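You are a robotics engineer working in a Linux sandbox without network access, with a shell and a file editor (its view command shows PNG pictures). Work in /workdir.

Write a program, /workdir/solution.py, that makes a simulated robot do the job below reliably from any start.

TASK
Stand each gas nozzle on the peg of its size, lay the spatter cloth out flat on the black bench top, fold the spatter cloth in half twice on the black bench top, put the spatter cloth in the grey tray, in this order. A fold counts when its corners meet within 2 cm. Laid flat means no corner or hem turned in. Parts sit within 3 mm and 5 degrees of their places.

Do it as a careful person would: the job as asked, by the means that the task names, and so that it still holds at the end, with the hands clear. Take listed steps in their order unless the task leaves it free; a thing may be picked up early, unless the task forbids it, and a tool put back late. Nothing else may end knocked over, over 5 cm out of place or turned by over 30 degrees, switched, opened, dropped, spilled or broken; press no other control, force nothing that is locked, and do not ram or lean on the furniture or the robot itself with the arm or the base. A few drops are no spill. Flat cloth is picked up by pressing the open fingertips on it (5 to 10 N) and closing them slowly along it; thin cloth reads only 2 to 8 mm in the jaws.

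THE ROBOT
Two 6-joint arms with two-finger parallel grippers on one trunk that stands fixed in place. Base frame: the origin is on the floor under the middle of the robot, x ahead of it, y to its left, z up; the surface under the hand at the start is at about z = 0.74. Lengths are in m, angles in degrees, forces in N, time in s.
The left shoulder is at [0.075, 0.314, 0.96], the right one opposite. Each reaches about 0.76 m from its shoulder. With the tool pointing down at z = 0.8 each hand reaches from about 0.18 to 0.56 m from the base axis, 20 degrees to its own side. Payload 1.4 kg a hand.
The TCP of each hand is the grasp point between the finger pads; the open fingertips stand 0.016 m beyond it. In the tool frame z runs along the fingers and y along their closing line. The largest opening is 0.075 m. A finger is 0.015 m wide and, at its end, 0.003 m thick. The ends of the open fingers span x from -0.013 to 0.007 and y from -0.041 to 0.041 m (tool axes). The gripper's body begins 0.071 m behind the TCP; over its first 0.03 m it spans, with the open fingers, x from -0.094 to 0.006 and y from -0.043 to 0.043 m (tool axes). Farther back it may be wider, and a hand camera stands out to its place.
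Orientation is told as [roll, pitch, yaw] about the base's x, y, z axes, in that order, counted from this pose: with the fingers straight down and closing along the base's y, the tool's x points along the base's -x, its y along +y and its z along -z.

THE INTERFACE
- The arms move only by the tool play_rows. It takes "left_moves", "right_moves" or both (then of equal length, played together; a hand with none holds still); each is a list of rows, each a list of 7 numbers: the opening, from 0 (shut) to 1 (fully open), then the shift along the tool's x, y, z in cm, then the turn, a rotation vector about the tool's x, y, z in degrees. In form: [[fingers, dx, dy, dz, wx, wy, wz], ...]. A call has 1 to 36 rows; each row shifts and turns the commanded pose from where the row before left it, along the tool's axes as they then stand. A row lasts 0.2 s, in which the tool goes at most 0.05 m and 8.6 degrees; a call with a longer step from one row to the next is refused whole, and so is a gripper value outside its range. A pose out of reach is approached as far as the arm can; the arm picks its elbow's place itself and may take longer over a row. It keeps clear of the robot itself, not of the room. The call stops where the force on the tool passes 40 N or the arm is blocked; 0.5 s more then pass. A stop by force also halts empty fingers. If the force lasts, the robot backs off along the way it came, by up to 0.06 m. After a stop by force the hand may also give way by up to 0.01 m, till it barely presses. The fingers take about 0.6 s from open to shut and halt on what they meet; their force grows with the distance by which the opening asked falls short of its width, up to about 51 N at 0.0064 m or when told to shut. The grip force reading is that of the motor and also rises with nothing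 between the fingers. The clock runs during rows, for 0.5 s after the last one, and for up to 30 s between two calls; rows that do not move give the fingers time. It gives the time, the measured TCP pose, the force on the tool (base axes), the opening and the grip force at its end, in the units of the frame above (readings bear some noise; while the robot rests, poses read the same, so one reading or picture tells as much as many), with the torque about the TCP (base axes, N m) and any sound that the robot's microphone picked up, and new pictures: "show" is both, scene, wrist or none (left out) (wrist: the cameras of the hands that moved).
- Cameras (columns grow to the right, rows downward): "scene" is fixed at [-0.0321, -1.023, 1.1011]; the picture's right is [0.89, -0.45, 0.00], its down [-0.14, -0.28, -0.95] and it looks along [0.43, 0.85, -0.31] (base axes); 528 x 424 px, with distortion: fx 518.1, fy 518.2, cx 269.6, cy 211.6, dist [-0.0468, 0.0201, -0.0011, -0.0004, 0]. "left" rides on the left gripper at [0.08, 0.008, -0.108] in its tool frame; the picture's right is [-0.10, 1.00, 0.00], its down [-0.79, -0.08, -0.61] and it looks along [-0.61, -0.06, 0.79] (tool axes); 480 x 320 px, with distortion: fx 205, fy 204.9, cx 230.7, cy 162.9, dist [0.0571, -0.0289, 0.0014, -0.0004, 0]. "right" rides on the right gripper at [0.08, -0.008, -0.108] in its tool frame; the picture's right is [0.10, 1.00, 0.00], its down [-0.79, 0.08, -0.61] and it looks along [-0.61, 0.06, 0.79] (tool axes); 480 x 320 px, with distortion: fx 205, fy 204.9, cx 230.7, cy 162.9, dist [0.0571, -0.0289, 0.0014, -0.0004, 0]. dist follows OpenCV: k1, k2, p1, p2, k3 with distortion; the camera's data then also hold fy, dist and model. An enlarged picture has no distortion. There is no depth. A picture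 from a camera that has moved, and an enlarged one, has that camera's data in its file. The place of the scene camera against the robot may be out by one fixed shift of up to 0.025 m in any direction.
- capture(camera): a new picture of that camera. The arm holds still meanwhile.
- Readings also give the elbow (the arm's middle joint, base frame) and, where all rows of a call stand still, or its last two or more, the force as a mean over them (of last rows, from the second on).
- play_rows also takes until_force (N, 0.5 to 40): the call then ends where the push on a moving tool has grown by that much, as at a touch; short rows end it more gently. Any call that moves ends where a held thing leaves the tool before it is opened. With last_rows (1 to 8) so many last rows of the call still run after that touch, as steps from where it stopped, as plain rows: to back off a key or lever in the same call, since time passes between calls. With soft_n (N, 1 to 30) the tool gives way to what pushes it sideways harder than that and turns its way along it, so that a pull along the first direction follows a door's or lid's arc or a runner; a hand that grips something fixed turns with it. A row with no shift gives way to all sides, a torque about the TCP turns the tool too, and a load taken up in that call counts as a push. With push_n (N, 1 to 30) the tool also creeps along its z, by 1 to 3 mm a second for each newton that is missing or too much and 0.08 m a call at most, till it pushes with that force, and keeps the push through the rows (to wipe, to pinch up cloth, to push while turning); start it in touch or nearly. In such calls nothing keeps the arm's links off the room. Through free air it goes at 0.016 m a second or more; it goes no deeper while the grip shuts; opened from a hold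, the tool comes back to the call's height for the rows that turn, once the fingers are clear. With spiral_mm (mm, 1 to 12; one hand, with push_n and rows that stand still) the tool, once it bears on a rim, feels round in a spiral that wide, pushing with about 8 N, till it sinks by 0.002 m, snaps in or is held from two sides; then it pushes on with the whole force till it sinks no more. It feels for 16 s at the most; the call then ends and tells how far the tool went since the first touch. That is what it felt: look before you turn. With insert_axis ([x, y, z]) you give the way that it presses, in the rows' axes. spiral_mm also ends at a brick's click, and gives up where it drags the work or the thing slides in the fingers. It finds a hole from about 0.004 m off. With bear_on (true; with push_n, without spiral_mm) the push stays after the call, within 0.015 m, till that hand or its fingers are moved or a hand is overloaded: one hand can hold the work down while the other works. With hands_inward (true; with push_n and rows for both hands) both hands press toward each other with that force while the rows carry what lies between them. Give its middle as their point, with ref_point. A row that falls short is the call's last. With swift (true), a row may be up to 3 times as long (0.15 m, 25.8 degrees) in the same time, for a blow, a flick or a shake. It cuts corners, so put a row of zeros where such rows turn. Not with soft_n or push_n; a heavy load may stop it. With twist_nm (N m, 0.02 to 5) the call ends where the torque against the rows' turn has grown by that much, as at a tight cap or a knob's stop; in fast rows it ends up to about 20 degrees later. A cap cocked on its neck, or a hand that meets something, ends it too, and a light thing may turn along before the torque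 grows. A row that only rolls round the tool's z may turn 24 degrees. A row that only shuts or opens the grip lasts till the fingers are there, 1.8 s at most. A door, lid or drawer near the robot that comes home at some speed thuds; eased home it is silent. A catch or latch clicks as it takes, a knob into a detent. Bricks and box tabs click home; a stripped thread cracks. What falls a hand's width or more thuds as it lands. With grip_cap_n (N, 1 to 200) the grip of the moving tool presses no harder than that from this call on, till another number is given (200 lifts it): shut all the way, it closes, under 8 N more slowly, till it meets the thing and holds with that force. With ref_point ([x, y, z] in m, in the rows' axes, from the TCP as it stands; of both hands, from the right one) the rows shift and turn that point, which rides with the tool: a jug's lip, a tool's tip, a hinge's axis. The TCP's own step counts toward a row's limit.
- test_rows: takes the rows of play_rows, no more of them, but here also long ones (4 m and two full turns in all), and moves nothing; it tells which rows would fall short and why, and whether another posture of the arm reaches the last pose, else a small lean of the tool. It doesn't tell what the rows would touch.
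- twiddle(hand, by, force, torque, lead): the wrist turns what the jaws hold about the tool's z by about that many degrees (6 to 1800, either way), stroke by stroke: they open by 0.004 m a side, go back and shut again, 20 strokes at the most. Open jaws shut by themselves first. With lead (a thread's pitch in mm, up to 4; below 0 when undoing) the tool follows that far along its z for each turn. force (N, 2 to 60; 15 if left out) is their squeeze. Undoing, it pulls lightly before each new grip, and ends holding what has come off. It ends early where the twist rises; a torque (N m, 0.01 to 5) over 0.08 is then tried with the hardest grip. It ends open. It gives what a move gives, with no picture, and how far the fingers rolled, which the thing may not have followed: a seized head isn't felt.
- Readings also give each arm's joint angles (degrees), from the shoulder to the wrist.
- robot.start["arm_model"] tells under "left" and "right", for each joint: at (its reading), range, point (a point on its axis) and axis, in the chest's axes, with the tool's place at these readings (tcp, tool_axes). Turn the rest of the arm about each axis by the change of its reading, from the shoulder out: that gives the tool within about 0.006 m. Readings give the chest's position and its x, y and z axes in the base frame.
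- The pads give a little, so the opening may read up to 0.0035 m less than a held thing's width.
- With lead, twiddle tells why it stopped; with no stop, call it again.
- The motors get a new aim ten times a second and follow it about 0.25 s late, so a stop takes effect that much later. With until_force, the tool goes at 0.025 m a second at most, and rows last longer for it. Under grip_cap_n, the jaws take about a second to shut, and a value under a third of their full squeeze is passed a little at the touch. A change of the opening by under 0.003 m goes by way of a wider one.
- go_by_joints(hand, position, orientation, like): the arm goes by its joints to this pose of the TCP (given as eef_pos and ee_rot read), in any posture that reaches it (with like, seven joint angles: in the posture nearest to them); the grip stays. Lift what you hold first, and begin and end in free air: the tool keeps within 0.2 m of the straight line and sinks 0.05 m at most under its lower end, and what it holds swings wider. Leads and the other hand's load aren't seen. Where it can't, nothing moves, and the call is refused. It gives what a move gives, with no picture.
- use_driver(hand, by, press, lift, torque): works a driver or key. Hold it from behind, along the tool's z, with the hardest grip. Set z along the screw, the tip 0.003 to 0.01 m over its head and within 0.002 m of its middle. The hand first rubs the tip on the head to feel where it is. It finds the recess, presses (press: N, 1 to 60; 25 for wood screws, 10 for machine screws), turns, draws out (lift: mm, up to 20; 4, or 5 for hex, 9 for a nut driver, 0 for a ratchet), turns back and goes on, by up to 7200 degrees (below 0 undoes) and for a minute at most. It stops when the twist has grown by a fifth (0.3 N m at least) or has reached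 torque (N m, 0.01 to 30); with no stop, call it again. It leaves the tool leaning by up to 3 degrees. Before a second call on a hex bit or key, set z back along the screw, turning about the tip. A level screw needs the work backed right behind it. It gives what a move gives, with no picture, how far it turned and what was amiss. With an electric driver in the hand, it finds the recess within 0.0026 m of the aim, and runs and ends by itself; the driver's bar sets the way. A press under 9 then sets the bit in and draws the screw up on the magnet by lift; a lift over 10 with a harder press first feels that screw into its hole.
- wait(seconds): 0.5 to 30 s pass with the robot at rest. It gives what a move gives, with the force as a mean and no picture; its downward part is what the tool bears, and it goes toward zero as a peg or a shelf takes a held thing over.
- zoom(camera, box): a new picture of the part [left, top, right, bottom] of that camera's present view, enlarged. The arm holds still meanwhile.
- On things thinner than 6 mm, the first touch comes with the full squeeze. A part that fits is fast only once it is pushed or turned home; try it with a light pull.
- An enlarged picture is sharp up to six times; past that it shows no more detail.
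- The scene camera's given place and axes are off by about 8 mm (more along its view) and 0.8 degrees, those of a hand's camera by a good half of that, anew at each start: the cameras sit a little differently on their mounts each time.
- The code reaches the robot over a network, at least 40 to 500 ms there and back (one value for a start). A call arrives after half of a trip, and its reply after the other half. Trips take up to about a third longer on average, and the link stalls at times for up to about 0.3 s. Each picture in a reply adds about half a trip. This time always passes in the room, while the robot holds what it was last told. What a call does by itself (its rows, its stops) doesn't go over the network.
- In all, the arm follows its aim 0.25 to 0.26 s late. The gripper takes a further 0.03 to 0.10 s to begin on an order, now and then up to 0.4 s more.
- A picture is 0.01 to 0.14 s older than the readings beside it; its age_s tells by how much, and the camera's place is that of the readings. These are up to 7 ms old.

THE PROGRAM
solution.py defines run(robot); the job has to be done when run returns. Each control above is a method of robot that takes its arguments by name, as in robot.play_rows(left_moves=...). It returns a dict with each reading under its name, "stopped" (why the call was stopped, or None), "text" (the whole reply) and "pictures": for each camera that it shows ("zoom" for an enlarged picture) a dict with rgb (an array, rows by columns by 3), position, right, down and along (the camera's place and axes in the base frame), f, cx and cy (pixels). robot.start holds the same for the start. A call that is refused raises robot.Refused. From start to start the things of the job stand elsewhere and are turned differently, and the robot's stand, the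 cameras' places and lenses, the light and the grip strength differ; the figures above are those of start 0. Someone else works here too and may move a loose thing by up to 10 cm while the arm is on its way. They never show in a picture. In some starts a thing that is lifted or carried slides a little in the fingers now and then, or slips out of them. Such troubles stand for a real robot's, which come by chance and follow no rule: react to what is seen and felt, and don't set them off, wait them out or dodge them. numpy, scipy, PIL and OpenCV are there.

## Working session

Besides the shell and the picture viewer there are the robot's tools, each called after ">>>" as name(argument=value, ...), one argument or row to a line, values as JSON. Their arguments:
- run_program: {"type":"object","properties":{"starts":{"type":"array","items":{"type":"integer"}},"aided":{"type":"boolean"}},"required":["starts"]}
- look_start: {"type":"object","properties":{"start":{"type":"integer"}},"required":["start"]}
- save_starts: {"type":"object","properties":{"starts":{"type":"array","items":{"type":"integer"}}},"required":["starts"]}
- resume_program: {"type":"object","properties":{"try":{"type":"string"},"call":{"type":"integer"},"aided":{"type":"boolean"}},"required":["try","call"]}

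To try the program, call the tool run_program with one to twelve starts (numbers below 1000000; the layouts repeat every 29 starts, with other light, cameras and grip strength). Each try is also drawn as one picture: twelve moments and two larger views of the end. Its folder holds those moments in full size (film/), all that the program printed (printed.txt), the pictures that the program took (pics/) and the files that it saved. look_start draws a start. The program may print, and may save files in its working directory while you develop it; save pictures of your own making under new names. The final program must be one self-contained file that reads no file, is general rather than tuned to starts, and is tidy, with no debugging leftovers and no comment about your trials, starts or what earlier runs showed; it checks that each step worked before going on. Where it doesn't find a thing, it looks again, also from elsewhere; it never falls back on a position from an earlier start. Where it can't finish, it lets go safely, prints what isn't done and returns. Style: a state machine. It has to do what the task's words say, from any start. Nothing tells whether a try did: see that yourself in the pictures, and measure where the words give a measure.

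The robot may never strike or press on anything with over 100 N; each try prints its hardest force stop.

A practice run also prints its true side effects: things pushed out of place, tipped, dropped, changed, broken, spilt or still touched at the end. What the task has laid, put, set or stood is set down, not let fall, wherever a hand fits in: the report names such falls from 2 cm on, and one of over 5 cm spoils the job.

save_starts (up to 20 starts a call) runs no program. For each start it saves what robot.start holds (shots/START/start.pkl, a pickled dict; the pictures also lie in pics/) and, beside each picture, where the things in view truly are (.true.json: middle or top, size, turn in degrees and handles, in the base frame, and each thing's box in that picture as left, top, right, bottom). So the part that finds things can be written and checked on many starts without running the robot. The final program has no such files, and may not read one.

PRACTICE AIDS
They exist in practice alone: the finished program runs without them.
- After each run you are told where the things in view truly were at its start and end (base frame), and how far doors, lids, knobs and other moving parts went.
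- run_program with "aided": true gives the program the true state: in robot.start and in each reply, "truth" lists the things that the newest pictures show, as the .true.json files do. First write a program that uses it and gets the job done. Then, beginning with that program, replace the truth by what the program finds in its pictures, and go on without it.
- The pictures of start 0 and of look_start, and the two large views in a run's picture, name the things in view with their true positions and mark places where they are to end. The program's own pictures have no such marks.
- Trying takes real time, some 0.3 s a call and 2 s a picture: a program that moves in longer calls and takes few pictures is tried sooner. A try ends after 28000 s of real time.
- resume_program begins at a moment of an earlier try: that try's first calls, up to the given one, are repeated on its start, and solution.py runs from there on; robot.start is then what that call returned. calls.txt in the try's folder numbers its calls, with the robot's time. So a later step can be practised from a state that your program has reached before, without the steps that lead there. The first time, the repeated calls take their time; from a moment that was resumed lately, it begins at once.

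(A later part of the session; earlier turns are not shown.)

```bash
cd /workdir; sed -n 322,420p src/70_cloth.py; cat src/40_hands.py
```

```text
                          for share in (0.0, 0.5, 1.0)], 0.0015, 3.0)

    def spread_out(self, outline, open_side=None):
        """Hangs the cloth by a long hem and lays it down toward the robot.

        Of a folded cloth, the hem on its open side is taken; else a hem that faces the robot.
        """
        self.choose_place()
        self.passes.append('spread')
        facing = np.array([-1.0, 0.0]) if open_side is None else open_side
        hems = [(flaw, ends) for flaw, ends in outline.whole_hems() if ends[0].ways[1] @ facing < 0.5]
        turned = outline.turned_hem()
        if hems:
            hold = self.take_hem(min(hems, key=lambda hem: hem[0])[1], self.HEM)
        elif turned and self.seek_flaps:
            self.seek_flaps = False
            hold = self.take_turned_hem(*turned)
        else:
            hold = self.take_hem(self.widest_tips(outline), self.TIP)
        self.seek_flaps = True
        self.lay(self.DRAPE, hold)

    def lay_near_hem(self, corners):
        """Lifts the near hem, so that it falls open and draws the cloth taut, and smooths it."""
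        settled = min(corner.p[0] for corner in corners[2:]) > self.near + 0.27 and not self.flaws(corners)[1]
        way = self.NEAR_LIFT if settled or self.passes[-1:] == ['far'] else self.DRAPE
        self.passes.append('near')
        self.choose_place()
        self.smooth(self.lay(way, self.take_hem(corners[:2], self.NEAR_HEM)), -1, 0.02)

    def lay_far_hem(self, corners):
        """Lifts the far hem a little, so that what is tucked under falls out, and smooths it."""
        self.passes.append('far')
        self.smooth(self.lay(self.FAR_LIFT, self.take_hem(corners[:1:-1], self.FAR_HEM)), 1, 0.065)

    def wipe_corner(self, corners, k):
        """Holds the cloth down near its middle and strokes it out toward one corner."""
        self.wiped.append(k)
        arm, places = self.arms[k in (1, 2)], flat_places(corners)
        other, middle = self.other(arm), places.mean(0)
        slant = unit(places[k] - middle)
        path = middle + np.linspace(0.13, 0.28, 6)[:, None] * slant
        free = (self.room.clearances()(path) > 0.012) & (path[:, 0] > self.near - 0.02)
        path = path[:max(2, free.sum())]
        R = arm.tilted(path[-1], 0)
        self.stroke(arm, [(place, R) for place in path],
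                    (middle - slant * 0.07, pointing(-90 * other.side, 28)), 0.0015, 1)

    def stroke(self, arm, path, pin, top, count):
        """Strokes along a path of (place, axes) while the other hand holds the cloth down at the pin."""
        holder = Hands(self.other(arm))
        self.hands.hover([path[0] if each is arm else pin for each in self.arms], 0.06, 0.0)
        holder.set_down([pin], top + 0.001, 12.0)
        for _ in range(count):
            Hands(arm).slide([[goal] for goal in path], top, 2.0)
        holder.lift_off(12.0)

    @staticmethod
    def is_spread(outline, corners):
        """Whether the cloth lies open and square to the robot, whatever its hems do."""
        lacks = [LONG, SHORT] * 2 - side_lengths(corners)
        return (-0.04 < lacks.min() and lacks.max() < 0.15 and outline.area > 0.75 * LONG * SHORT
                and abs(middle_and_yaw(corners)[1]) < 30)

    def flaws(self, corners):
        """Whether the near hem, the far hem and the short sides show a turned-in part or a ridge."""
        slack = 0.002 * np.clip(len(self.passes) - 2, 0, 6)
        excess = side_lengths(corners) - [LONG, SHORT] * 2
        wrong = (excess < np.array([-0.011, -0.007] * 2) - slack) | (excess > 0.026 + slack)
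        blunt = [corner.blunt > 0.014 + slack for corner in corners]
        return wrong[0] or any(blunt[:2]), wrong[2] or any(blunt[2:]), wrong[1] or wrong[3]

    def is_flat(self, corners):
        return self.passes[-1:] == ['near'] and not any(self.flaws(corners))

    def corner_to_wipe(self, corners):
        """The number of a corner that falls well short of its place, or None."""
        gaps = np.linalg.norm(flat_places(corners) - [corner.p for corner in corners], axis=1)
        due = [k for k in range(4) if gaps[k] > 0.045 and k not in self.wiped]
        return max(due, key=gaps.item) if due and self.passes[-1:] != ['far'] else None

    def far_hem_is_due(self, corners):
        near, far, _ = self.flaws(corners)
        return self.passes[-2:] == ['near'] * 2 or (self.passes[-1:] == ['near'] and (far or not near))

    # ---- the first fold

    RIDGE = 0.045  # the jaws' opening for a pinch in the middle of a side
    LAYING = [(0.12, 0.99), (0.32, 0.88), (0.56, 0.65), (0.8, 0.28), (1.0, 0.0)]

    @staticmethod
    def middle_of(first, second, side):
        """The middle of the edge between two corners; the cloth lies on this side of it."""
        way = unit(second.p - first.p)
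        return Corner((first.p + second.p) / 2, [way, across(way) * side])

    @staticmethod
    def onto_edge(edge, edges):
        along, inward = ((edges - edge.p) @ np.array(edge.ways).T).T


# ---------------------------------------------------------------- handling cloth

STILL = [0.0] * 6


class Hands:
    """One or two arms that move in step."""

    def __init__(self, *arms):
        self.arms, self.link = arms, arms[0].link

    def follow(self, legs, grip, step=0.03, **options):
        """Goes through legs of one pose for each arm."""
        counts, last = [], [arm.pose() for arm in self.arms]
        legs = [[arm.eased(np.asarray(p, float), R) for arm, (p, R) in zip(self.arms, leg)] for leg in legs]
        for leg in legs:
            counts.append(max(row_count(np.subtract(p, p0), turn_vector(R0.T @ R), step)
                              for (p0, R0), (p, R) in zip(last, leg)))
            last = leg
        return self.link.play({arm: arm.rows([(*leg[k], grip) for leg in legs], counts=counts)
                               for k, arm in enumerate(self.arms)}, **options)

    def go(self, legs, grip, step=0.03):
        """Like follow, but makes sure that the hands get there."""
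        for _ in range(3):
            stopped = self.follow(legs, grip, step)
            if stopped:
                raise Trouble(f'a move was stopped: {stopped}')
            gaps = [length(arm.pose()[0] - p) for arm, (p, _) in zip(self.arms, legs[-1])]
            if max(gaps) < 0.025:
                return
            legs = legs[-1:]
        raise Trouble('the hands do not get to their places')

    def hover(self, goals, height, opening):
        """Brings the fingertips over (place, axes), by way of a safe height."""
        ends = [tips_at(place, height, R) for place, R in goals]
        poses, legs = [arm.pose() for arm in self.arms], []
        if max(length((p - end)[:2]) for (p, _), (end, _) in zip(poses, ends)) > 0.06:
            legs.append([(raised(p, max(p[2], 0.86)), R) for p, R in poses])
            legs.append([([max(end[0], 0.3), end[1] + 0.02 * arm.side, 0.87], R)
                         for arm, (end, R) in zip(self.arms, ends)])
        self.go(legs + [ends], opening / FULL_OPENING, 0.045)

    def nudge(self, changes, grip, count):
        """Rows that shift and turn each arm's command by a small change (base axes)."""
        moves = {}
        for arm, change in zip(self.arms, changes):
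            R = arm.reading()[1]
            moves[arm] = [[grip, *(R.T @ change[:3] * 100 / count),
                           *np.degrees(R.T @ change[3:] / count)]] * count
        return moves

    def play(self, *parts):
        return self.link.play({arm: sum((part[arm] for part in parts), []) for arm in self.arms})

    def grips(self, values):
        return {arm: [[value, *STILL] for value in values] for arm in self.arms}

    def press(self, goals, opening, force, top):
        """Sets the open fingertips down at (place, axes) so that both bear alike."""
        grip = opening / FULL_OPENING
        slopes = [R[2, 1] for _, R in goals]
        goals = [(place, turn(rolling_axis(R) * arm.roll) @ R)
                 for arm, (place, R) in zip(self.arms, goals)]
        for height, step in ((0.04, 0.03), (0.012, 0.015), (0.012, 0.015)):
            self.follow([[tips_at(place, top + height, R) for place, R in goals]], grip, step)
        gaps = [np.r_[tips_at(place, top, R)[0] - arm.pose()[0], turn_vector(R @ arm.pose()[1].T)]
                for arm, (place, R) in zip(self.arms, goals)]
        presses = [arm.yielding(force) for arm in self.arms]
        self.play(self.nudge(gaps, grip, 4), self.nudge(presses, grip, 6), self.grips([grip] * 2))
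        rolls = [0.0] * len(self.arms)
        for _ in range(7):
            changes = []
            for k, arm in enumerate(self.arms):
                lack, lean = force - arm.value('ft_force')[2], arm.tip_moment()
                uneven = abs(lean) > 0.25 * force * opening and lack < force / 2
                if uneven and rolls[k] is not None:
                    turned = rolls[k] * lean < 0
                    roll = -rolls[k] / 2 if turned else rolls[k] or np.sign(lean) * 0.011
                    rolls[k] = roll if abs(roll) > 0.004 else None
                else:
                    roll = 0.0
                changes.append(arm.yielding(np.clip(lack, -6, 6) * (abs(lack) > 2))
                               + np.r_[0, 0, 0, rolling_axis(arm.pose()[1]) * roll])
            if not np.any(changes):
                break
            self.play(self.nudge(changes, grip, 2), self.grips([grip]))
        for arm, slope in zip(self.arms, slopes):
            arm.roll = float(np.clip(arm.pose()[1][2, 1] - slope, -0.035, 0.035))
        return presses

    def closing(self, arm, count, draw, rise):
        """Rows that shut the jaws; with a draw, that fingertip stands still and higher by the rise."""
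        R, width = arm.reading()[1], arm.width
        widths = np.linspace(width, 0, count + 1)
        rolls = np.diff(np.minimum(rise / np.maximum(widths, 0.001), 0.18)) * np.sign(R[:2, 1] @ draw)
        rows = []
        for grip, roll in zip(widths[1:] / FULL_OPENING, rolls):
            swing = rolling_axis(R) * roll
            shift = at(draw, 0) * width / 2 / count - np.cross(swing, R[:, 2] * TIP)
            rows.append([min(grip, 1.0), *(R.T @ shift * 100), *np.degrees(R.T @ swing)])
            R = turn(swing) @ R
        return rows

    def pinch(self, goals, opening, force=8.0, top=0.002, draws=None, rise=0.0):
        """Presses the open fingertips on the cloth and shuts them slowly along it."""
        presses = self.press(goals, opening, force, top)
        draws = draws or [np.zeros(2)] * len(self.arms)
        for _ in range(3):
            count = int(max(arm.width for arm in self.arms) / 0.0045) + 1
            closing = {arm: self.closing(arm, count, draw, rise) for arm, draw in zip(self.arms, draws)}
            if not self.play(closing, self.grips([0.0] * 2)):
                break
            again = self.nudge(presses, 0.0, 4)
            self.play({arm: [[arm.width / FULL_OPENING, *row[1:]] for row in rows]
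                       for arm, rows in again.items()})
        self.play(self.nudge([-press for press in presses], 0.0, 3))

    def let_go(self, opening=0.04, rise=0.08):
        grip = opening / FULL_OPENING
        self.play(self.grips([grip * share for share in (0.25, 0.5, 0.75, 1, 1)]))
        self.rise(rise, grip)

    def rise(self, height, grip):
        poses = [arm.pose() for arm in self.arms]
        self.follow([[(p + UP * 0.025, R) for p, R in poses],
                     [(raised(p, p[2] + height), R) for p, R in poses]], grip, 0.02)

    def set_down(self, goals, top, force):
        """Brings the shut fingertips down on the cloth at (place, axes) to bear with this force."""
        for _ in range(2):
            self.follow([[tips_at(place, top + 0.012, R) for place, R in goals]], 0.0, 0.015)
        changes = [np.r_[0, 0, BENCH + top - arm.tips()[2], 0, 0, 0] + arm.yielding(force)
                   for arm in self.arms]
        self.play(self.nudge(changes, 0.0, 5), self.grips([0.0] * 2))

    def lift_off(self, force, height=0.09):
        self.play(self.nudge([np.r_[0, 0, 0.006, 0, 0, 0] - arm.yielding(force)
                              for arm in self.arms], 0.0, 3))
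        self.rise(height, 0.0)

    def slide(self, legs, top, force=4.0):
        """Presses the shut fingertips on the cloth and takes it through legs of (place, axes)."""
        self.hover(legs[0], 0.06, 0.0)
        self.set_down(legs[0], top, force)
        for leg in legs[1:]:
            lacks = [np.clip(force - arm.value('ft_force')[2], -4, 3) for arm in self.arms]
            goals = [tips_at(place, arm.tips()[2] - BENCH, R) for arm, (place, R) in zip(self.arms, leg)]
            extra = [arm.yielding(0.7 * lack) for arm, lack in zip(self.arms, lacks)]
            self.follow([[(p + more[:3], turn(more[3:]) @ R)
                          for (p, R), more in zip(goals, extra)]], 0.0, 0.012)
        self.lift_off(force)
```

```bash
cd /workdir; cat src/25_cloth.py; ls runs/088; nproc
```

```text
# ---------------------------------------------------------------- the bench and the tray

class Room:
    """A map of what stands in the way on the bench: pale things, the tray and the strip."""

    GRID = Grid((0.05, -0.85), (1.0, 0.95), 0.005)

    def __init__(self, strip):
        self.strip, self.tray = strip, None
        self.pale, self.bare = np.zeros((2, *self.GRID.shape), bool)

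    def add(self, view):
        lightness, plain = view.pale()
        lightness, seen = view.from_above(lightness, self.GRID, BENCH)
        plain = seen & (view.from_above(plain.astype(np.uint8), self.GRID, BENCH)[0] > 0)
        pale = (plain & (lightness > 0.5)).astype(np.uint8)
        things = np.zeros_like(pale)
        for contour in cv2.findContours(pale, cv2.RETR_EXTERNAL, cv2.CHAIN_APPROX_SIMPLE)[0]:
            if cv2.contourArea(contour) * self.GRID.step ** 2 > 0.003:
                cv2.fillConvexPoly(things, cv2.convexHull(contour), 1)
        self.pale |= things > 0
        self.bare |= plain & (things == 0) & (np.abs(lightness) < 0.3)

    def clearances(self, low_things=True):
        """A function that gives the distance of points from the things; negative inside."""
        taken = (self.pale & ~self.bare).astype(np.uint8)
        taken = cv2.morphologyEx(taken, cv2.MORPH_OPEN, np.ones((3, 3)))
        taken = cv2.morphologyEx(taken, cv2.MORPH_CLOSE, np.ones((15, 15)))
        boxes = [rectangle(self.strip.p, np.degrees(self.strip.pose[2]), *PLATE[:2])]
        boxes += [self.tray.corners] if self.tray else []
        for box in boxes if low_things else []:
            cv2.fillConvexPoly(taken, self.GRID.cell(box)[:, ::-1].round().astype(np.int32), 1)
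        distances = np.minimum(cv2.distanceTransform(1 - taken, cv2.DIST_L2, 5), 100)
        distances -= cv2.distanceTransform(taken, cv2.DIST_L2, 5)
        return lambda points: self.GRID.step * map_coordinates(
            distances, self.GRID.cell(points).T, order=1, mode='nearest')


class Tray:
    """The tray as a pale square; its way is the axis that points most to the right."""

    def __init__(self, view):
        lightness, plain = view.pale()
        votes = np.where(plain, np.clip(lightness * 4 - 0.8, -0.4, 1), 0)
        size, z = (TRAY_SIDE, TRAY_SIDE), BENCH + TRAY_HEIGHT
        grid = Grid(view.p[:2] - 0.6, view.p[:2] + 0.6, 0.008)
        _, place, yaw = best_box(view, votes, grid, z, size, range(-45, 45, 6))
        grid = Grid(place - 0.24, place + 0.24, 0.003)
        match, self.p, yaw = best_box(view, votes, grid, z, size, np.arange(-6, 7, 1.5) + yaw)
        self.yaw = wrapped(yaw, 90)
        self.way = -across(direction(self.yaw))
        self.corners = rectangle(self.p, self.yaw, *size)
        self.found = match > 0.6


# ---------------------------------------------------------------- the cloth in the picture

def cloth_mask(view):
    orange = ((view.warmth > 0.14) & (view.redness > 0.28 * view.warmth)
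              & (view.redness < 0.85 * view.warmth) & (view.hidden == 0))
    return cv2.morphologyEx(orange.astype(np.uint8), cv2.MORPH_OPEN, np.ones((3, 3)))


def cloth_patches(view, z):
    """The contours of all large pieces of cloth in the picture."""
    contours, _ = cv2.findContours(cloth_mask(view), cv2.RETR_EXTERNAL, cv2.CHAIN_APPROX_NONE)
    least = min(0.01 * view.hidden.size, (0.04 * view.f / (view.p[2] - z)) ** 2)
    return [contour[:, 0] for contour in contours if cv2.contourArea(contour) > least]


def cloth_edges(view, z=BENCH + 0.002):
    """Points of the cloth's outline that are really seen, on a level plane."""
    pixels = np.vstack(cloth_patches(view, z) + [np.zeros((0, 2), int)])
    margin = 2 * int(2 + view.f / 80) + 1
    blind = cv2.dilate(view.hidden, np.ones((margin, margin)))
    blind[:3] = blind[-3:] = blind[:, :3] = blind[:, -3:] = 1
    return view.on_plane(pixels[blind[pixels[:, 1], pixels[:, 0]] == 0], z)[:, :2]


def fitted_line(points, way):
    """A point on the line through the points, and its direction as near as may be to the way."""
    line = cv2.fitLine(points.astype(np.float32), cv2.DIST_L1, 0, 1e-4, 1e-3).ravel().astype(float)
    return line[2:], line[:2] * np.sign(line[:2] @ way)


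class Corner:
    """A corner of the cloth and the ways in which its two hems leave it."""

    def __init__(self, p, ways):
        self.p, self.ways = p, ways
        self.crossing, self.blunt = p, 0.0  # where its hems would meet, and how far off the cloth that is

    @property
    def angle(self):
        return float(np.degrees(np.arccos(np.clip(self.ways[0] @ self.ways[1], -1, 1))))

    def inside(self, first, second):
        """The place so far along the first hem and so far along the second."""
        return self.p + self.ways[0] * first + self.ways[1] * second

    def on_outline(self, edges, within=0.04, span=(0.006, 0.05)):
        """This corner as these outline points show it, or None."""
        near = edges[np.linalg.norm(edges - self.p, axis=1) < within + span[1]]
        if len(near) < 10:
            return None
        tip = near[np.argmin(near @ (self.ways[0] + self.ways[1]))]
        offsets = edges - tip
        distances = np.linalg.norm(offsets, axis=1)
        lines = []
        for way, other in (self.ways, self.ways[::-1]):
            hem = edges[(distances > span[0]) & (distances < span[1])
                        & (offsets @ way > offsets @ other)]
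            if len(hem) < 5 or np.ptp(hem @ way) < 0.012:
                return None
            lines.append(fitted_line(hem, way))
        corner = Corner(tip, [way for _, way in lines])
        if length(tip - self.p) > within or not 50 < corner.angle < 130:
            return None
        normals = np.array([across(way) for _, way in lines])
        corner.crossing = np.linalg.solve(normals, [across(way) @ point for point, way in lines])
        corner.blunt = float(np.linalg.norm(near - corner.crossing, axis=1).min())
        corner.p = corner.crossing if corner.blunt < 0.006 else tip
        return corner

    def on_cloth(self, view, within=0.05):
        """This corner where it lies on top of other cloth, found by its hems' shadows, or None."""
        grid = Grid(self.p - 0.12, self.p + 0.12, 0.001)
        inner = cv2.erode(cloth_mask(view), np.ones((9, 9))).astype(np.float32)
        light, seen = view.from_above(view.light, grid, BENCH + 0.004)
        inner = view.from_above(inner, grid, BENCH + 0.004)[0] * seen
        around = (cv2.GaussianBlur(light * inner, (0, 0), 4)
                  / (cv2.GaussianBlur(inner, (0, 0), 4) + 1e-3))
        dark = (around - cv2.GaussianBlur(light, (0, 0), 0.8)) * (inner > 0.99)
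        dark = np.clip(dark / np.sqrt((dark ** 2).sum() / (inner.sum() + 1) + 1e-12), -1.0, 1.0)
        steps = np.arange(-within, within, grid.step)
        places = self.p + np.stack(np.meshgrid(steps, steps), -1).reshape(-1, 2)
        scores, ways = [], []
        for way in self.ways:
            trials = [direction(heading(way) + off) for off in range(-18, 19, 2)]
            lines = np.array([map_coordinates(
                dark, grid.cell(places[:, None] + np.linspace(0.002, 0.06, 30)[:, None] * trial).T,
                order=1).mean(0) for trial in trials])
            scores.append(lines.max(0))
            ways.append(np.array(trials)[lines.argmax(0)])
        best = np.argmax(np.sqrt(np.maximum(scores, 0)).sum(0))
        if min(score[best] for score in scores) < 0.2:
            return None
        return Corner(places[best], [way[best] for way in ways])


def middle_and_yaw(corners):
    """Of the cloth with these corners; the yaw is that from its near side to its far side."""
    places = np.array([corner.p for corner in corners])
    return places.mean(0), heading(places[2:].sum(0) - places[:2].sum(0))


def side_lengths(corners):
    """Of the near, right, far and left side."""
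    return np.array([length(corners[k].p - corners[k - 3].p) for k in range(4)])


def flat_places(corners):
    """Where the corners would be if the cloth lay flat from its best side on."""
    places, options = np.array([corner.p for corner in corners]), []
    for k, depth in enumerate([SHORT, LONG] * 2):
        way = unit(places[k - 3] - places[k])
        middle = (places[k] + places[k - 3]) / 2 + across(way) * depth / 2
        options.append(rectangle(middle, heading(way) + 90 - 90 * k, SHORT, LONG))
    return min(options, key=lambda flat: np.minimum(np.linalg.norm(flat - places, axis=1), 0.03).sum())


class Outline:
    """The cloth's outline on the bench, from views of one camera."""

    GRID = Grid((0.05, -0.85), (0.95, 0.6), 0.002)

    def __init__(self, views, z=BENCH + 0.002):
        cloth, seen = np.zeros((2, *self.GRID.shape), bool)
        for view in views:
            mask = np.zeros_like(view.hidden)
            cv2.drawContours(mask, [patch[:, None] for patch in cloth_patches(view, z)], -1, 1, -1)
            mask, shown = view.from_above(mask, self.GRID, z)
            cloth |= shown & (mask > 0)
            seen |= shown
        _, labels, boxes, _ = cv2.connectedComponentsWithStats(
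            cv2.dilate(cloth.astype(np.uint8), np.ones((25, 25))))
        self.found = len(boxes) > 1
        if not self.found:
            return
        cloth &= labels == 1 + boxes[1:, 4].argmax()
        points = self.GRID.place(np.argwhere(cloth)).astype(np.float32)
        self.hull = cv2.convexHull(points)[:, 0].astype(float)
        self.area = cv2.contourArea(self.hull.astype(np.float32))
        edges = np.vstack([cloth_edges(view, z) for view in views])
        low, high = self.hull.min(0) - 0.01, self.hull.max(0) + 0.01
        self.edges = edges[((edges > low) & (edges < high)).all(1)]
        blind = cv2.dilate((~seen).astype(np.uint8), np.ones((7, 7)))
        self.whole = not blind[tuple(self.GRID.cell(self.polygon()).round().astype(int).T)].any()

    def polygon(self):
        return cv2.approxPolyDP(self.hull.astype(np.float32), 0.012, True)[:, 0].astype(float)

    def lengthways(self, yaw):
        """The heading of the outline's longer axis, as near as may be to this yaw."""
        _, size, angle = cv2.minAreaRect(self.hull.astype(np.float32))
        return yaw + wrapped(angle + 90 * (size[1] > size[0]) - yaw, 180)

    def corners(self, yaw=0.0):
        """Near left, near right, far right and far left corner as seen along about this yaw."""
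        middle, size, angle = cv2.minAreaRect(self.hull.astype(np.float32))
        quarters = round((yaw - angle) / 90)
        box = rectangle(middle, angle + 90 * quarters, *(size[::-1] if quarters % 2 else size))
        corners = []
        for k, (sideways, lengthways) in enumerate([(1, 3), (0, 2), (3, 1), (2, 0)]):
            guess = Corner(box[k], [unit(box[sideways] - box[k]), unit(box[lengthways] - box[k])])
            corner = guess.on_outline(self.edges, 0.07, (0.025, 0.09))
            if corner is None:
                gaps = np.linalg.norm(self.hull - guess.p, axis=1)
                guess.p, guess.blunt = self.hull[gaps.argmin()], float(gaps.min())
            corners.append(corner or guess)
        return corners

    def vertex_pairs(self, least, most):
        """Pairs of the outline's vertices so far apart, as corners of a hem that would join them."""
        polygon, middle = self.polygon(), self.hull.mean(0)
        for first, second in itertools.combinations(polygon, 2):
            if least < length(second - first) < most:
                way = unit(second - first)
                inward = across(way) * np.sign(across(way) @ (middle - first))
                yield Corner(first, [way, inward]), Corner(second, [-way, inward])

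    def whole_hems(self):
        """The long hems that lie out with both their corners, each with a measure of its flaws."""
        hems = []
        for guesses in self.vertex_pairs(LONG - 0.07, LONG + 0.04):
            ends = [guess.on_outline(self.edges, 0.03, (0.01, 0.07)) for guess in guesses]
            if None in ends or ((self.hull - guesses[0].p) @ guesses[0].ways[1]).min() < -0.04:
                continue
            skew = max(abs(wrapped(heading(way) - heading(guessed)))
                       for end, guess in zip(ends, guesses) for way, guessed in zip(end.ways, guess.ways))
            flaw = (max(0.0, LONG - length(ends[0].p - ends[1].p)) + skew / 1500
                    + max(end.blunt for end in ends))
            if skew < 30 and flaw < 0.08:
                hems.append((flaw, sorted(ends, key=lambda end: -end.p[1])))
        return hems

    def turned_hem(self):
        """The best square corner, and where the other end of its long hem lies if turned in."""
        polygon, options = self.polygon(), []
        for k, vertex in enumerate(polygon):
            others = [other for other in np.roll(polygon, -k, axis=0) if length(other - vertex) > 0.05]
            ways = [unit(others[0] - vertex), unit(others[-1] - vertex)]
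            for guess in (Corner(vertex, ways), Corner(vertex, ways[::-1])):
                corner = guess.on_outline(self.edges, 0.03, (0.01, 0.14))
                if corner is not None:
                    opposite = np.linalg.norm(self.hull - corner.inside(LONG, SHORT), axis=1).min()
                    options.append((abs(corner.angle - 90) / 200 + opposite, corner))
        if not options:
            return None
        free = min(options, key=lambda option: option[0])[1]
        inward = across(free.ways[0]) * np.sign(across(free.ways[0]) @ free.ways[1])
        along, deep = ((self.edges - free.p) @ way for way in (free.ways[0], inward))
        hem_end = along[np.abs(deep) < 0.01].max()
        crease = self.edges[(deep > 0.015) & (deep < 0.15) & (along > hem_end - 0.03)]
        if len(crease) < 5:
            return None
        origin, way = fitted_line(crease, inward)
        ways = [mirrored(hem, np.zeros(2), way) for hem in (-free.ways[0], inward)]
        return free, Corner(mirrored(free.inside(LONG, 0), origin, way), ways)
2ls: cannot access 'runs/088': No such file or directory
```

```bash
cd /workdir; ls runs | tail -30; sed -n 312,324p src/70_cloth.py; cat dev/ylib.py | head -120; cat /tmp/t6.py
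```

```text
086_start10
086_start13
086_start14
086_start16
086_start17
086_start2
086_start21
086_start26
086_start5
086_start6
087_start0
087_start1
087_start10
087_start13
087_start17
087_start21
087_start26
087_start5
088_start13
088_start14
088_start15
088_start16
088_start17
088_start19
088_start21
088_start22
088_start26
088_start28
088_start7
088_start9
            guess = Corner(place + [out * beyond, 0.025 * arm.side],
                           [np.array([0.0, -arm.side]), np.array([-out, 0.0])])
            corners.append(self.find_corner(arm, guess, self.NEAR_HEM))
        starts = [corner.inside(0.013, 0.016) for corner in corners]
        pull = np.clip((LONG - length(corners[0].p - corners[1].p)) / 2, 0, 0.04) + 0.01
        ends = [start + unit(starts[0] - starts[1]) * pull * arm.side + [out * 0.012, 0]
                for arm, start in zip(self.arms, starts)]
        axes = [arm.tilted(end, 0) if out > 0 else pointing(0, least_tilt(end, 0))
                for arm, end in zip(self.arms, ends)]
        self.hands.slide([[(start + (end - start) * share, R) for start, end, R in zip(starts, ends, axes)]
                          for share in (0.0, 0.5, 1.0)], 0.0015, 3.0)

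    def spread_out(self, outline, open_side=None):

import glob, re
def mm(v): return (np.array(v, float) * 1000).round().astype(int).tolist()
def m1(v): return (np.array(v, float) * 1000).round(1).tolist()
def wrap(cls, name, after=None, before=None):
    f = getattr(cls, name)
    def g(self, *a, **k):
        if before: before(self, *a, **k)
        r = f(self, *a, **k)
        if after: after(self, r, *a, **k)
        return r
    g.__name__ = name; setattr(cls, name, g)
class Y:
    def __init__(s, robot):
        s.spy = Spy(robot)
        s.k = int(re.findall(r'start(\d+)', os.getcwd())[-1])
    def calibrate(s):
        old = sorted(glob.glob(f'/workdir/runs/*_start{s.k}/cal.pkl'))
        if old:
            s.L.offsets, s.L.shift, s.R.offsets, s.R.shift, pose = pickle.load(open(old[-1], 'rb')); s.strip = Strip(*pose)
        else:
            v = Survey(s.L, s.R); v.make(); s.strip = v.strip
            pickle.dump((s.L.offsets, s.L.shift, s.R.offsets, s.R.shift, s.strip.pose), open('cal.pkl', 'wb'))
        s.room = Room(s.strip)
    def cloth(s, tag='', say=both):
        s.link.picture('scene'); c = s.spy.thing('spatter'); k = np.array(c['own_corners'])
        d = lambda i, j: mm(k[i, :2] - k[j, :2])
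        if tag.startswith('f1'): t = f'gaps {d(0,3)} {d(1,2)}'
        elif tag.startswith('f2'): t = f'max {max(mm([length(a-b) for a in k for b in k]))} 0-1 {d(0,1)} 3-2 {d(3,2)} 0-3 {d(0,3)} 1-2 {d(1,2)}'
        else: t = f'sides {mm([length(k[i] - k[i-3]) for i in range(4)])} c0 {mm(k[0]-[0,0,.74])}'
        say(f'#{s.spy.n}', tag, t, c['lies_open'], mm(c['top_z'] - .74)); log('   corners', mm(k))
        return k
def run(robot):
    global y
    y = Y(robot)
    try: go(y)
    except Trouble as t: both(f'#{y.spy.n} TROUBLE', t); log(traceback.format_exc())
    except Exception: both(traceback.format_exc()[-900:])
    y.spy.save(); both('real', round(time.time() - T0))
def pinch_note(h, r, goals, *a, **k):
    both(f'#{y.spy.n} pinch', [(arm.name[0], m1(arm.width)) for arm in h.arms])
    log('   tips off', [mm(arm.tips() - at(g[0], BENCH)) for arm, g in zip(h.arms, goals)])
wrap(Hands, 'pinch', pinch_note)
import glob,re,numpy as np,pickle,sys
for run in sorted(glob.glob('/workdir/runs/'+sys.argv[1]+'_*')):
    name=run.split('/')[-1]; T=open(run+'/log.txt').read().split('\n'); k=int(name.split('start')[-1])
    idx=[i for i,l in enumerate(T) if re.match(r'#\d+ [sn] L',l)][:int(sys.argv[2])]
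    if not idx: continue
    pose=pickle.load(open(sorted(glob.glob(f'/workdir/runs/*_start{k}/cal.pkl'))[-1],'rb'))[4]
    near=max(.225,pose[0]-.1755+.003); out=[]
    for i in idx:
        c=np.array(eval([l for l in T[:i] if l.startswith('   corners')][-1][11:]))
        out.append(T[i].split()[1]+' '+T[i].split()[2]+' x'+str((c[:,0]-round(near*1000)).tolist()).replace(' ',''))
    print(name[1:].replace('start',''),round(near,3),' | '.join(out))
```

```bash
cd /workdir; cat src/30_arm.py
```

```text
# ---------------------------------------------------------------- arms

class Chain:
    """The kinematics of one arm."""

    def __init__(self, model, chest):
        self.moving = [k for k, axis in enumerate(model['axis']) if length(axis) > 0.5]
        self.rest = np.radians(model['at'])[self.moving]
        self.low, self.high = np.radians(model['range'])[self.moving].T
        self.points = np.array(model['point'])[self.moving] + chest
        self.axes = np.array([unit(model['axis'][k]) for k in self.moving])
        self.tcp = np.array(model['tcp']) + chest
        self.tool = Rotation.from_matrix(np.array(model['tool_axes']).T).as_matrix()
        self.shoulder = self.points[0]

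    def forward(self, joints):
        R, t, axes, points = np.eye(3), np.zeros(3), [], []
        for axis, point, angle in zip(self.axes, self.points, joints - self.rest):
            axes.append(R @ axis)
            points.append(R @ point + t)
            step = turn(axis * angle)
            R, t = R @ step, t + R @ (point - step @ point)
        p = R @ self.tcp + t
        return p, R @ self.tool, np.vstack([np.cross(axes, p - np.array(points)).T, np.array(axes).T])

    def solve(self, p, R):
        """Joint angles for this pose and whether they reach it."""
        azimuth = heading(p - self.shoulder)
        swing = np.radians([azimuth, azimuth - heading(np.cross(R[:, 1], UP))])
        joints = np.radians([0.0, 30.0, 90.0, 50.0, 90.0, 0.0])
        joints[0] = swing[0] * self.axes[0, 2]
        joints[5] = swing[1] * self.axes[0, 2]
        previous = np.inf
        for count in range(25):
            now, axes, jacobian = self.forward(joints)
            error = np.r_[p - now, 0.2 * cv2.Rodrigues(R @ axes.T)[0].ravel()]
            if length(error) < 5e-4 or (count > 5 and length(error) > 0.97 * previous):
                break
            previous = length(error)
            jacobian[3:] *= 0.2
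            step = np.linalg.solve(jacobian.T @ jacobian + 2e-5 * np.eye(6), jacobian.T @ error)
            joints = np.clip(joints + step * min(1.0, 0.5 / np.abs(step).max()), self.low, self.high)
        return joints, length(error) < 5e-4


def tips_at(place, height, R):
    """The TCP pose that puts the fingertips this high over a place on the bench."""
    return at(place, BENCH + height) - R[:, 2] * TIP, R


def clear_of_stand(eye, place):
    """Whether the robot's stand leaves the view of this place on the bench free."""
    share = (STAND[1] - BENCH) / max(eye[2] - BENCH, 0.01)
    return place[0] + (eye[0] - place[0]) * share > STAND[0]


def least_tilt(place, yaw):
    """With the fingertips on the bench near the robot's stand, the camera clears it only tilted back."""
    behind = 0.105 * direction(yaw)[0] + 0.03 * abs(direction(yaw)[1])
    return -5 if place[0] - behind < STAND[0] + 0.005 else 0


def raised(p, z):
    """The point raised to this height, and moved ahead if the camera would meet a shoulder."""
    return np.array([max(p[0], 0.26) if abs(p[1]) < 0.42 else p[0], p[1], z])


def rolling_axis(R):
    """The level axis about which a turn raises one fingertip against the other."""
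    return unit(np.cross(R[:, 1], UP))


def row_count(shift, swing, step):
    return int(max(1, np.ceil(length(shift) / step), np.ceil(np.degrees(length(swing)) / 7.5)))


class Arm:
    """One arm with its camera. Poses are the true ones, as far as they are known."""

    SIGMA = np.r_[[0.02] * 6, [0.004] * 3, [0.025] * 3, [0.001] * 3, [0.012] * 3]
    STIFFNESS = np.array([80.0, 80.0, 80.0, 10.0, 10.0, 10.0])  # of the joints, N m per radian

    def __init__(self, link, name):
        start = link.robot.start
        self.link, self.name = link, name
        self.side = 1 if name == 'left' else -1
        self.chain = Chain(link.model[name], np.array(start['chest position']))
        self.grip = min(1.0, self.width / FULL_OPENING)
        self.offsets = np.zeros(len(self.SIGMA))  # of the joints, in base axes, in tool axes
        self.shift = np.zeros(3)  # of the fingers against the camera
        self.roll = 0.0  # at which both fingertips last bore alike
        p, R = self.reading()
        self.lens = View(link.picture(name))
        self.mount_p, self.mount_R = R.T @ (self.lens.p - p), R.T @ self.lens.R

    def value(self, key):
        return self.link.reading[f'{self.name}_{key}']

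    @property
    def width(self):
        return self.value('gripper_width')

    def reading(self):
        return np.array(self.value('eef_pos')), from_angles(*self.value('ee_rot'))

    def joints(self):
        return np.radians(self.value('joint angles'))[self.chain.moving]

    def error_basis(self, joints):
        _, R, jacobian = self.chain.forward(joints)
        return np.hstack([jacobian, np.eye(6), np.kron(np.eye(2), R)])

    def pose(self):
        p, R = self.reading()
        error = self.error_basis(self.joints()) @ self.offsets
        return p + error[:3], turn(error[3:]) @ R

    def as_read(self, p, R):
        error = self.error_basis(self.chain.solve(p, R)[0]) @ self.offsets
        return p - error[:3], turn(-error[3:]) @ R

    def reaches(self, p, R):
        """Whether the pose lies in reach with some room to every limit."""
        chain = self.chain
        joints, solved = chain.solve(np.asarray(p, float), R)
        if solved:
            joints, solved = chain.solve(*self.as_read(p, R))
        room = np.minimum(joints - chain.low, chain.high - joints).min()
        return solved and room > np.radians(4) and joints[2] > np.radians(36)

    def tips(self):
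        p, R = self.pose()
        return p + R[:, 2] * TIP

    def camera(self):
        p, R = self.pose()
        return p + R @ (self.mount_p - self.shift)

    def bodies(self):
        """Convex pieces that cover the gripper and its camera."""
        p, R = self.pose()
        wrist = np.array(list(itertools.product((-0.1, 0.11), (-0.06, 0.06), (-0.06, -0.2))))
        return [body @ R.T + p for body in gripper_bodies(self.width) + [wrist]]

    def yielding(self, force):
        """The change of the command that makes the tool press down where it stands."""
        jacobian = self.chain.forward(self.joints())[2]
        return -force * (jacobian / self.STIFFNESS) @ jacobian[2]

    def tip_moment(self):
        """The torque that tells which fingertip bears more."""
        R = self.pose()[1]
        moment = np.array(self.value('moment')) - np.cross(R[:, 2] * TIP, self.value('ft_force'))
        return float(moment @ rolling_axis(R))

    def rows(self, path, step=0.04, counts=None):
        """Rows through the poses (p, R, grip) of a path; counts fixes the rows of each leg."""
        rows, (p, R) = [], self.reading()
        for leg, (goal_p, goal_R, grip) in enumerate(path):
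            goal_p, goal_R = self.as_read(np.asarray(goal_p, float), goal_R)
            swing = turn_vector(R.T @ goal_R)
            number = counts[leg] if counts else row_count(goal_p - p, swing, step)
            for k in range(number):
                shift = (R @ turn(swing * k / number)).T @ (goal_p - p) * 100 / number
                rows.append([grip, *shift, *np.degrees(swing / number)])
            p, R = goal_p, goal_R
        return rows

    def play(self, rows, **options):
        return self.link.play({self: rows}, **options)

    def move(self, p, R=None, grip=None, step=0.04, within=0.012, tries=3):
        """Goes straight to a pose, and on until it is there; tells whether it got there."""
        R = self.pose()[1] if R is None else R
        grip = self.grip if grip is None else grip
        for _ in range(tries):
            self.play(self.rows([(p, R, grip)], step))
            now_p, now_R = self.pose()
            if length(now_p - p) < within and length(turn_vector(now_R.T @ R)) < 0.02 + 3 * within:
                return True
        return False

    def travel(self, p, R, grip=None, height=0.87):
        """Goes to a pose in free air, by way of a safe height."""
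        grip = self.grip if grip is None else grip
        for way_up in (at, raised):
            self.play(self.rows(self.path_to(p, R, grip, height, way_up), 0.045))
            if length(self.pose()[0] - p) < 0.05:
                break
        return length(self.pose()[0] - p) < 0.012 or self.move(p, R, grip, tries=2)

    def path_to(self, p, R, grip, height, way_up):
        now_p, now_R = self.pose()
        path = []
        if now_p[2] < height - 0.015:
            path.append((way_up(now_p, height), now_R, self.grip))
        if now_p[0] < 0.27 and abs(now_p[1]) < 0.3 and length((p - now_p)[:2]) > 0.1:
            path.append(([0.29, now_p[1], max(height, now_p[2])], now_R, self.grip))
        start_yaw, end_yaw = (heading(np.cross(axes[:, 1], UP)) for axes in (now_R, R))
        if abs(start_yaw - end_yaw) > 120:
            middle = at((now_p + p) / 2, max(height, (now_p[2] + p[2]) / 2))
            path.append((middle, pointing((start_yaw + end_yaw) / 2, 10), grip))
        if p[2] < height - 0.015:
            path.append((at(p, height), R, grip))
        return path + [(p, R, grip)]

    def set_grip(self, opening, **options):
        return self.play([[opening / FULL_OPENING, 0, 0, 0, 0, 0, 0]], **options)

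    def park(self):
        place = at(self.chain.shoulder + [0.17, 0.18 * self.side, 0], 0.96)
        if length(self.pose()[0] - place) > 0.03:
            self.travel(place, pointing(25 * self.side), 1.0, height=0.9)

    def leaning(self, p, R, lean):
        """The axes R leant away from the shoulder, which lengthens the reach."""
        outward = unit(at(p - self.chain.shoulder, 0))
        return turn(np.cross(outward, UP) * np.radians(lean)) @ R

    def eased(self, p, R):
        """The pose leant about its fingertips as little as the reach asks."""
        tips = p + R[:, 2] * TIP
        for lean in range(0, 61, 3):
            axes = self.leaning(tips, R, lean)
            if self.reaches(tips - axes[:, 2] * TIP, axes):
                return tips - axes[:, 2] * TIP, axes
        return p, R

    def viewpoint(self, target, distance, yaw, lowest=0.86):
        """A pose in reach from which the camera sees the target above the fingers."""
        sight = self.mount_p + self.mount_R @ unit([0.0, -0.42, 1.0]) * distance
        options = [(lean, off) for lean in (0, 8, 16, 24, 32, 40, 48, -10)
                   for off in (0, 15, -15, 30, -30, 50, -50)]
        for lean, off in sorted(options, key=lambda o: abs(o[0]) + 0.6 * abs(o[1])):
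            R = self.leaning(target, pointing(yaw + off), lean)
            p = target - R @ sight
            p = at(p, max(p[2], lowest))
            if self.reaches(p, R):
                return p, R
        return None

    def vantage(self, places, farthest):
        """The pose, no farther ahead than this, that shows these places best past the shut fingers."""
        lens = copy.copy(self.lens)
        lens.p, lens.R, lens.hidden = self.mount_p - self.shift, self.mount_R, np.zeros_like(lens.hidden)
        for body in gripper_bodies(0.0):
            lens.hide(body)
        free = cv2.distanceTransform(np.pad(1 - lens.hidden[1:-1, 1:-1], 1), cv2.DIST_L2, 5)
        points, options = np.c_[places, np.full(len(places), BENCH)], []
        for yaw, lean in itertools.product(range(-90, 91, 15), (0, 10, 20)):
            R = self.leaning(points.mean(0), pointing(yaw), lean)
            for x, y in itertools.product(np.arange(0.22, farthest, 0.04), np.arange(-0.16, 0.17, 0.04)):
                p = np.array([x, places[:, 1].mean() + y, 0.99])
                eye = p + R @ lens.p
                room = map_coordinates(free, lens.pixels((points - p) @ R)[:, ::-1].T, order=0)
                room = np.minimum(room, 15) * clear_of_stand(eye, points.T)
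                options.append((room.min() + room.mean() - 40 * np.linalg.norm(points - eye, axis=1).max(), p, R))
        for _, p, R in sorted(options, key=lambda option: -option[0]):
            if self.reaches(p, R):
                return p, R
        raise Trouble(f'the {self.name} hand finds no place to look from')

    def look_at(self, target, distance, yaw):
        pose = self.viewpoint(target, distance, yaw)
        if pose is None:
            return None
        self.travel(*pose, grip=1.0)
        return self.look()

    def tilted(self, place, yaw):
        """The least tilted axes with a level closing line for work at a place on the bench."""
        for tilt in range(least_tilt(place, yaw), 81, 4):
            R = pointing(yaw, tilt)
            if all(self.reaches(*tips_at(place, height, R)) for height in (0.0, 0.08)):
                return R
        raise Trouble(f'the {self.name} hand does not reach the cloth')

    def stretched(self, place, height, R):
        """The pose with the fingertips over the place, leant as far as the reach asks."""
        for lean in range(0, 81, 4):
            pose = tips_at(place, height, self.leaning(at(place, 0), R, lean))
            if self.reaches(*pose):
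                return pose
        raise Trouble(f'the {self.name} hand does not reach far enough')

    def reach_out(self, p, yaw, grip=1.0):
        self.travel(*self.stretched(p, p[2] - BENCH - TIP, pointing(yaw)), grip=grip)

    def look_from(self, p, yaw, grip=1.0):
        self.reach_out(p, yaw, grip)
        return self.look()

    def look(self, around=None, margin=0.0):
        """A picture, enlarged to the given points if there are any."""
        box = None
        if around is not None:
            lens = copy.copy(self.lens)
            lens.p, lens.R = self.camera(), self.pose()[1] @ self.mount_R
            pixels = np.clip(lens.pixels(around), 0, lens.size)
            pad = 2 * margin * lens.f / max(0.08, lens.local(around)[:, 2].mean())
            size = lens.size * np.clip(((np.ptp(pixels, axis=0) + pad) / lens.size).max(), 0.2, 0.9)
            corner = np.clip((pixels.min(0) + pixels.max(0) - size) / 2, 0, lens.size - size)
            box = [int(value) for value in (*corner, *(corner + size))]
        view = View(self.link.picture(self.name, box))
        view.read_R = view.R @ self.mount_R.T
        view.read_p = view.p - view.read_R @ self.mount_p
        view.arm, view.basis, view.opening = self, self.error_basis(self.joints()), self.width
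        return self.placed(view)

    def placed(self, view):
        """The view with its camera where it is now believed to have been."""
        error = view.basis @ self.offsets
        view.tool_p, view.tool_R = view.read_p + error[:3], turn(error[3:]) @ view.read_R
        view.p = view.tool_p + view.tool_R @ (self.mount_p - self.shift)
        view.R = view.tool_R @ self.mount_R
        view.hidden = np.zeros_like(view.hidden)
        for body in gripper_bodies(view.opening):
            view.hide(body @ view.tool_R.T + view.tool_p)
        return view

    def find_fingers(self, views):
        """Measures how the camera sits on its mount from views with the fingers open."""
        light = np.mean([view.light for view in views], axis=0)
        shift, share = finger_shift(views[0], light, self.mount_R.T, -self.mount_R.T @ self.mount_p,
                                    views[0].opening)
        if share > 0.6:
            self.shift = shift
        return share > 0.6


class Link:
    """The calls to the robot and its latest readings."""

    def __init__(self, robot):
        self.robot, self.reading = robot, robot.start
        self.model = robot.start['arm_model']

    def picture(self, camera, box=None):
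        if box is None:
            return self.robot.capture(camera=camera)['pictures'][camera]
        return self.robot.zoom(camera=camera, box=box)['pictures']['zoom']

    def play(self, moves, **options):
        """Plays the rows of one or both arms; tells why they were stopped, if they were."""
        for first in range(0, len(next(iter(moves.values()))), 36):
            part = {arm: [[float(value) for value in row] for row in rows[first:first + 36]]
                    for arm, rows in moves.items()}
            self.reading = self.robot.play_rows(
                **{f'{arm.name}_moves': rows for arm, rows in part.items()}, **options)
            for arm, rows in part.items():
                arm.grip = rows[-1][0]
            if self.reading['stopped']:
                return self.reading['stopped']
        return None

    def wait(self, seconds):
        self.reading = self.robot.wait(seconds=seconds)


class Calibration:
    """Estimates the strip's place and both arms' offsets from all views of the strip."""

    LOOSENESS = np.diag(np.r_[[0.0012] * 3, [0.004] * 3] ** 2)

    def __init__(self, arms, strip):
        self.arms, self.first, self.strip = arms, strip, strip
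        self.equations = []

    def add(self, view, fit):
        self.add_all([(view, fit)])

    def add_all(self, sightings):
        """Takes in fits of the strip to views that their arms have just placed."""
        self.equations += [self.equation(view, fit) for view, fit in sightings]
        sigma = np.r_[Arm.SIGMA, Arm.SIGMA, 0.05, 0.05, 0.2]
        matrix = np.diag(sigma ** -2) + sum(a.T @ w @ a for a, w, _ in self.equations)
        state = np.linalg.solve(matrix, sum(a.T @ w @ b for a, w, b in self.equations))
        for arm, offsets in zip(self.arms, state[:-3].reshape(2, -1)):
            arm.offsets = offsets
        self.strip = Strip(*(self.first.pose + state[-3:]))

    def equation(self, view, fit):
        arm, count = view.arm, len(Arm.SIGMA)
        to_tool = lever(view.tool_p - view.p)
        from_tool = np.linalg.inv(to_tool)
        information = from_tool.T @ fit.information @ from_tool
        information = np.linalg.solve(np.eye(6) + information @ self.LOOSENESS, information)
        sliding = lever(view.tool_p - self.strip.p)[:, [0, 1, 5]]
        row = np.zeros((6, 2 * count + 3))
        row[:, count * self.arms.index(arm):][:, :count] = view.basis
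        row[:, -3:] = -sliding
        seen = (to_tool @ fit.x + view.basis @ arm.offsets
                - sliding @ (self.strip.pose - self.first.pose))
        return row, information, seen
```

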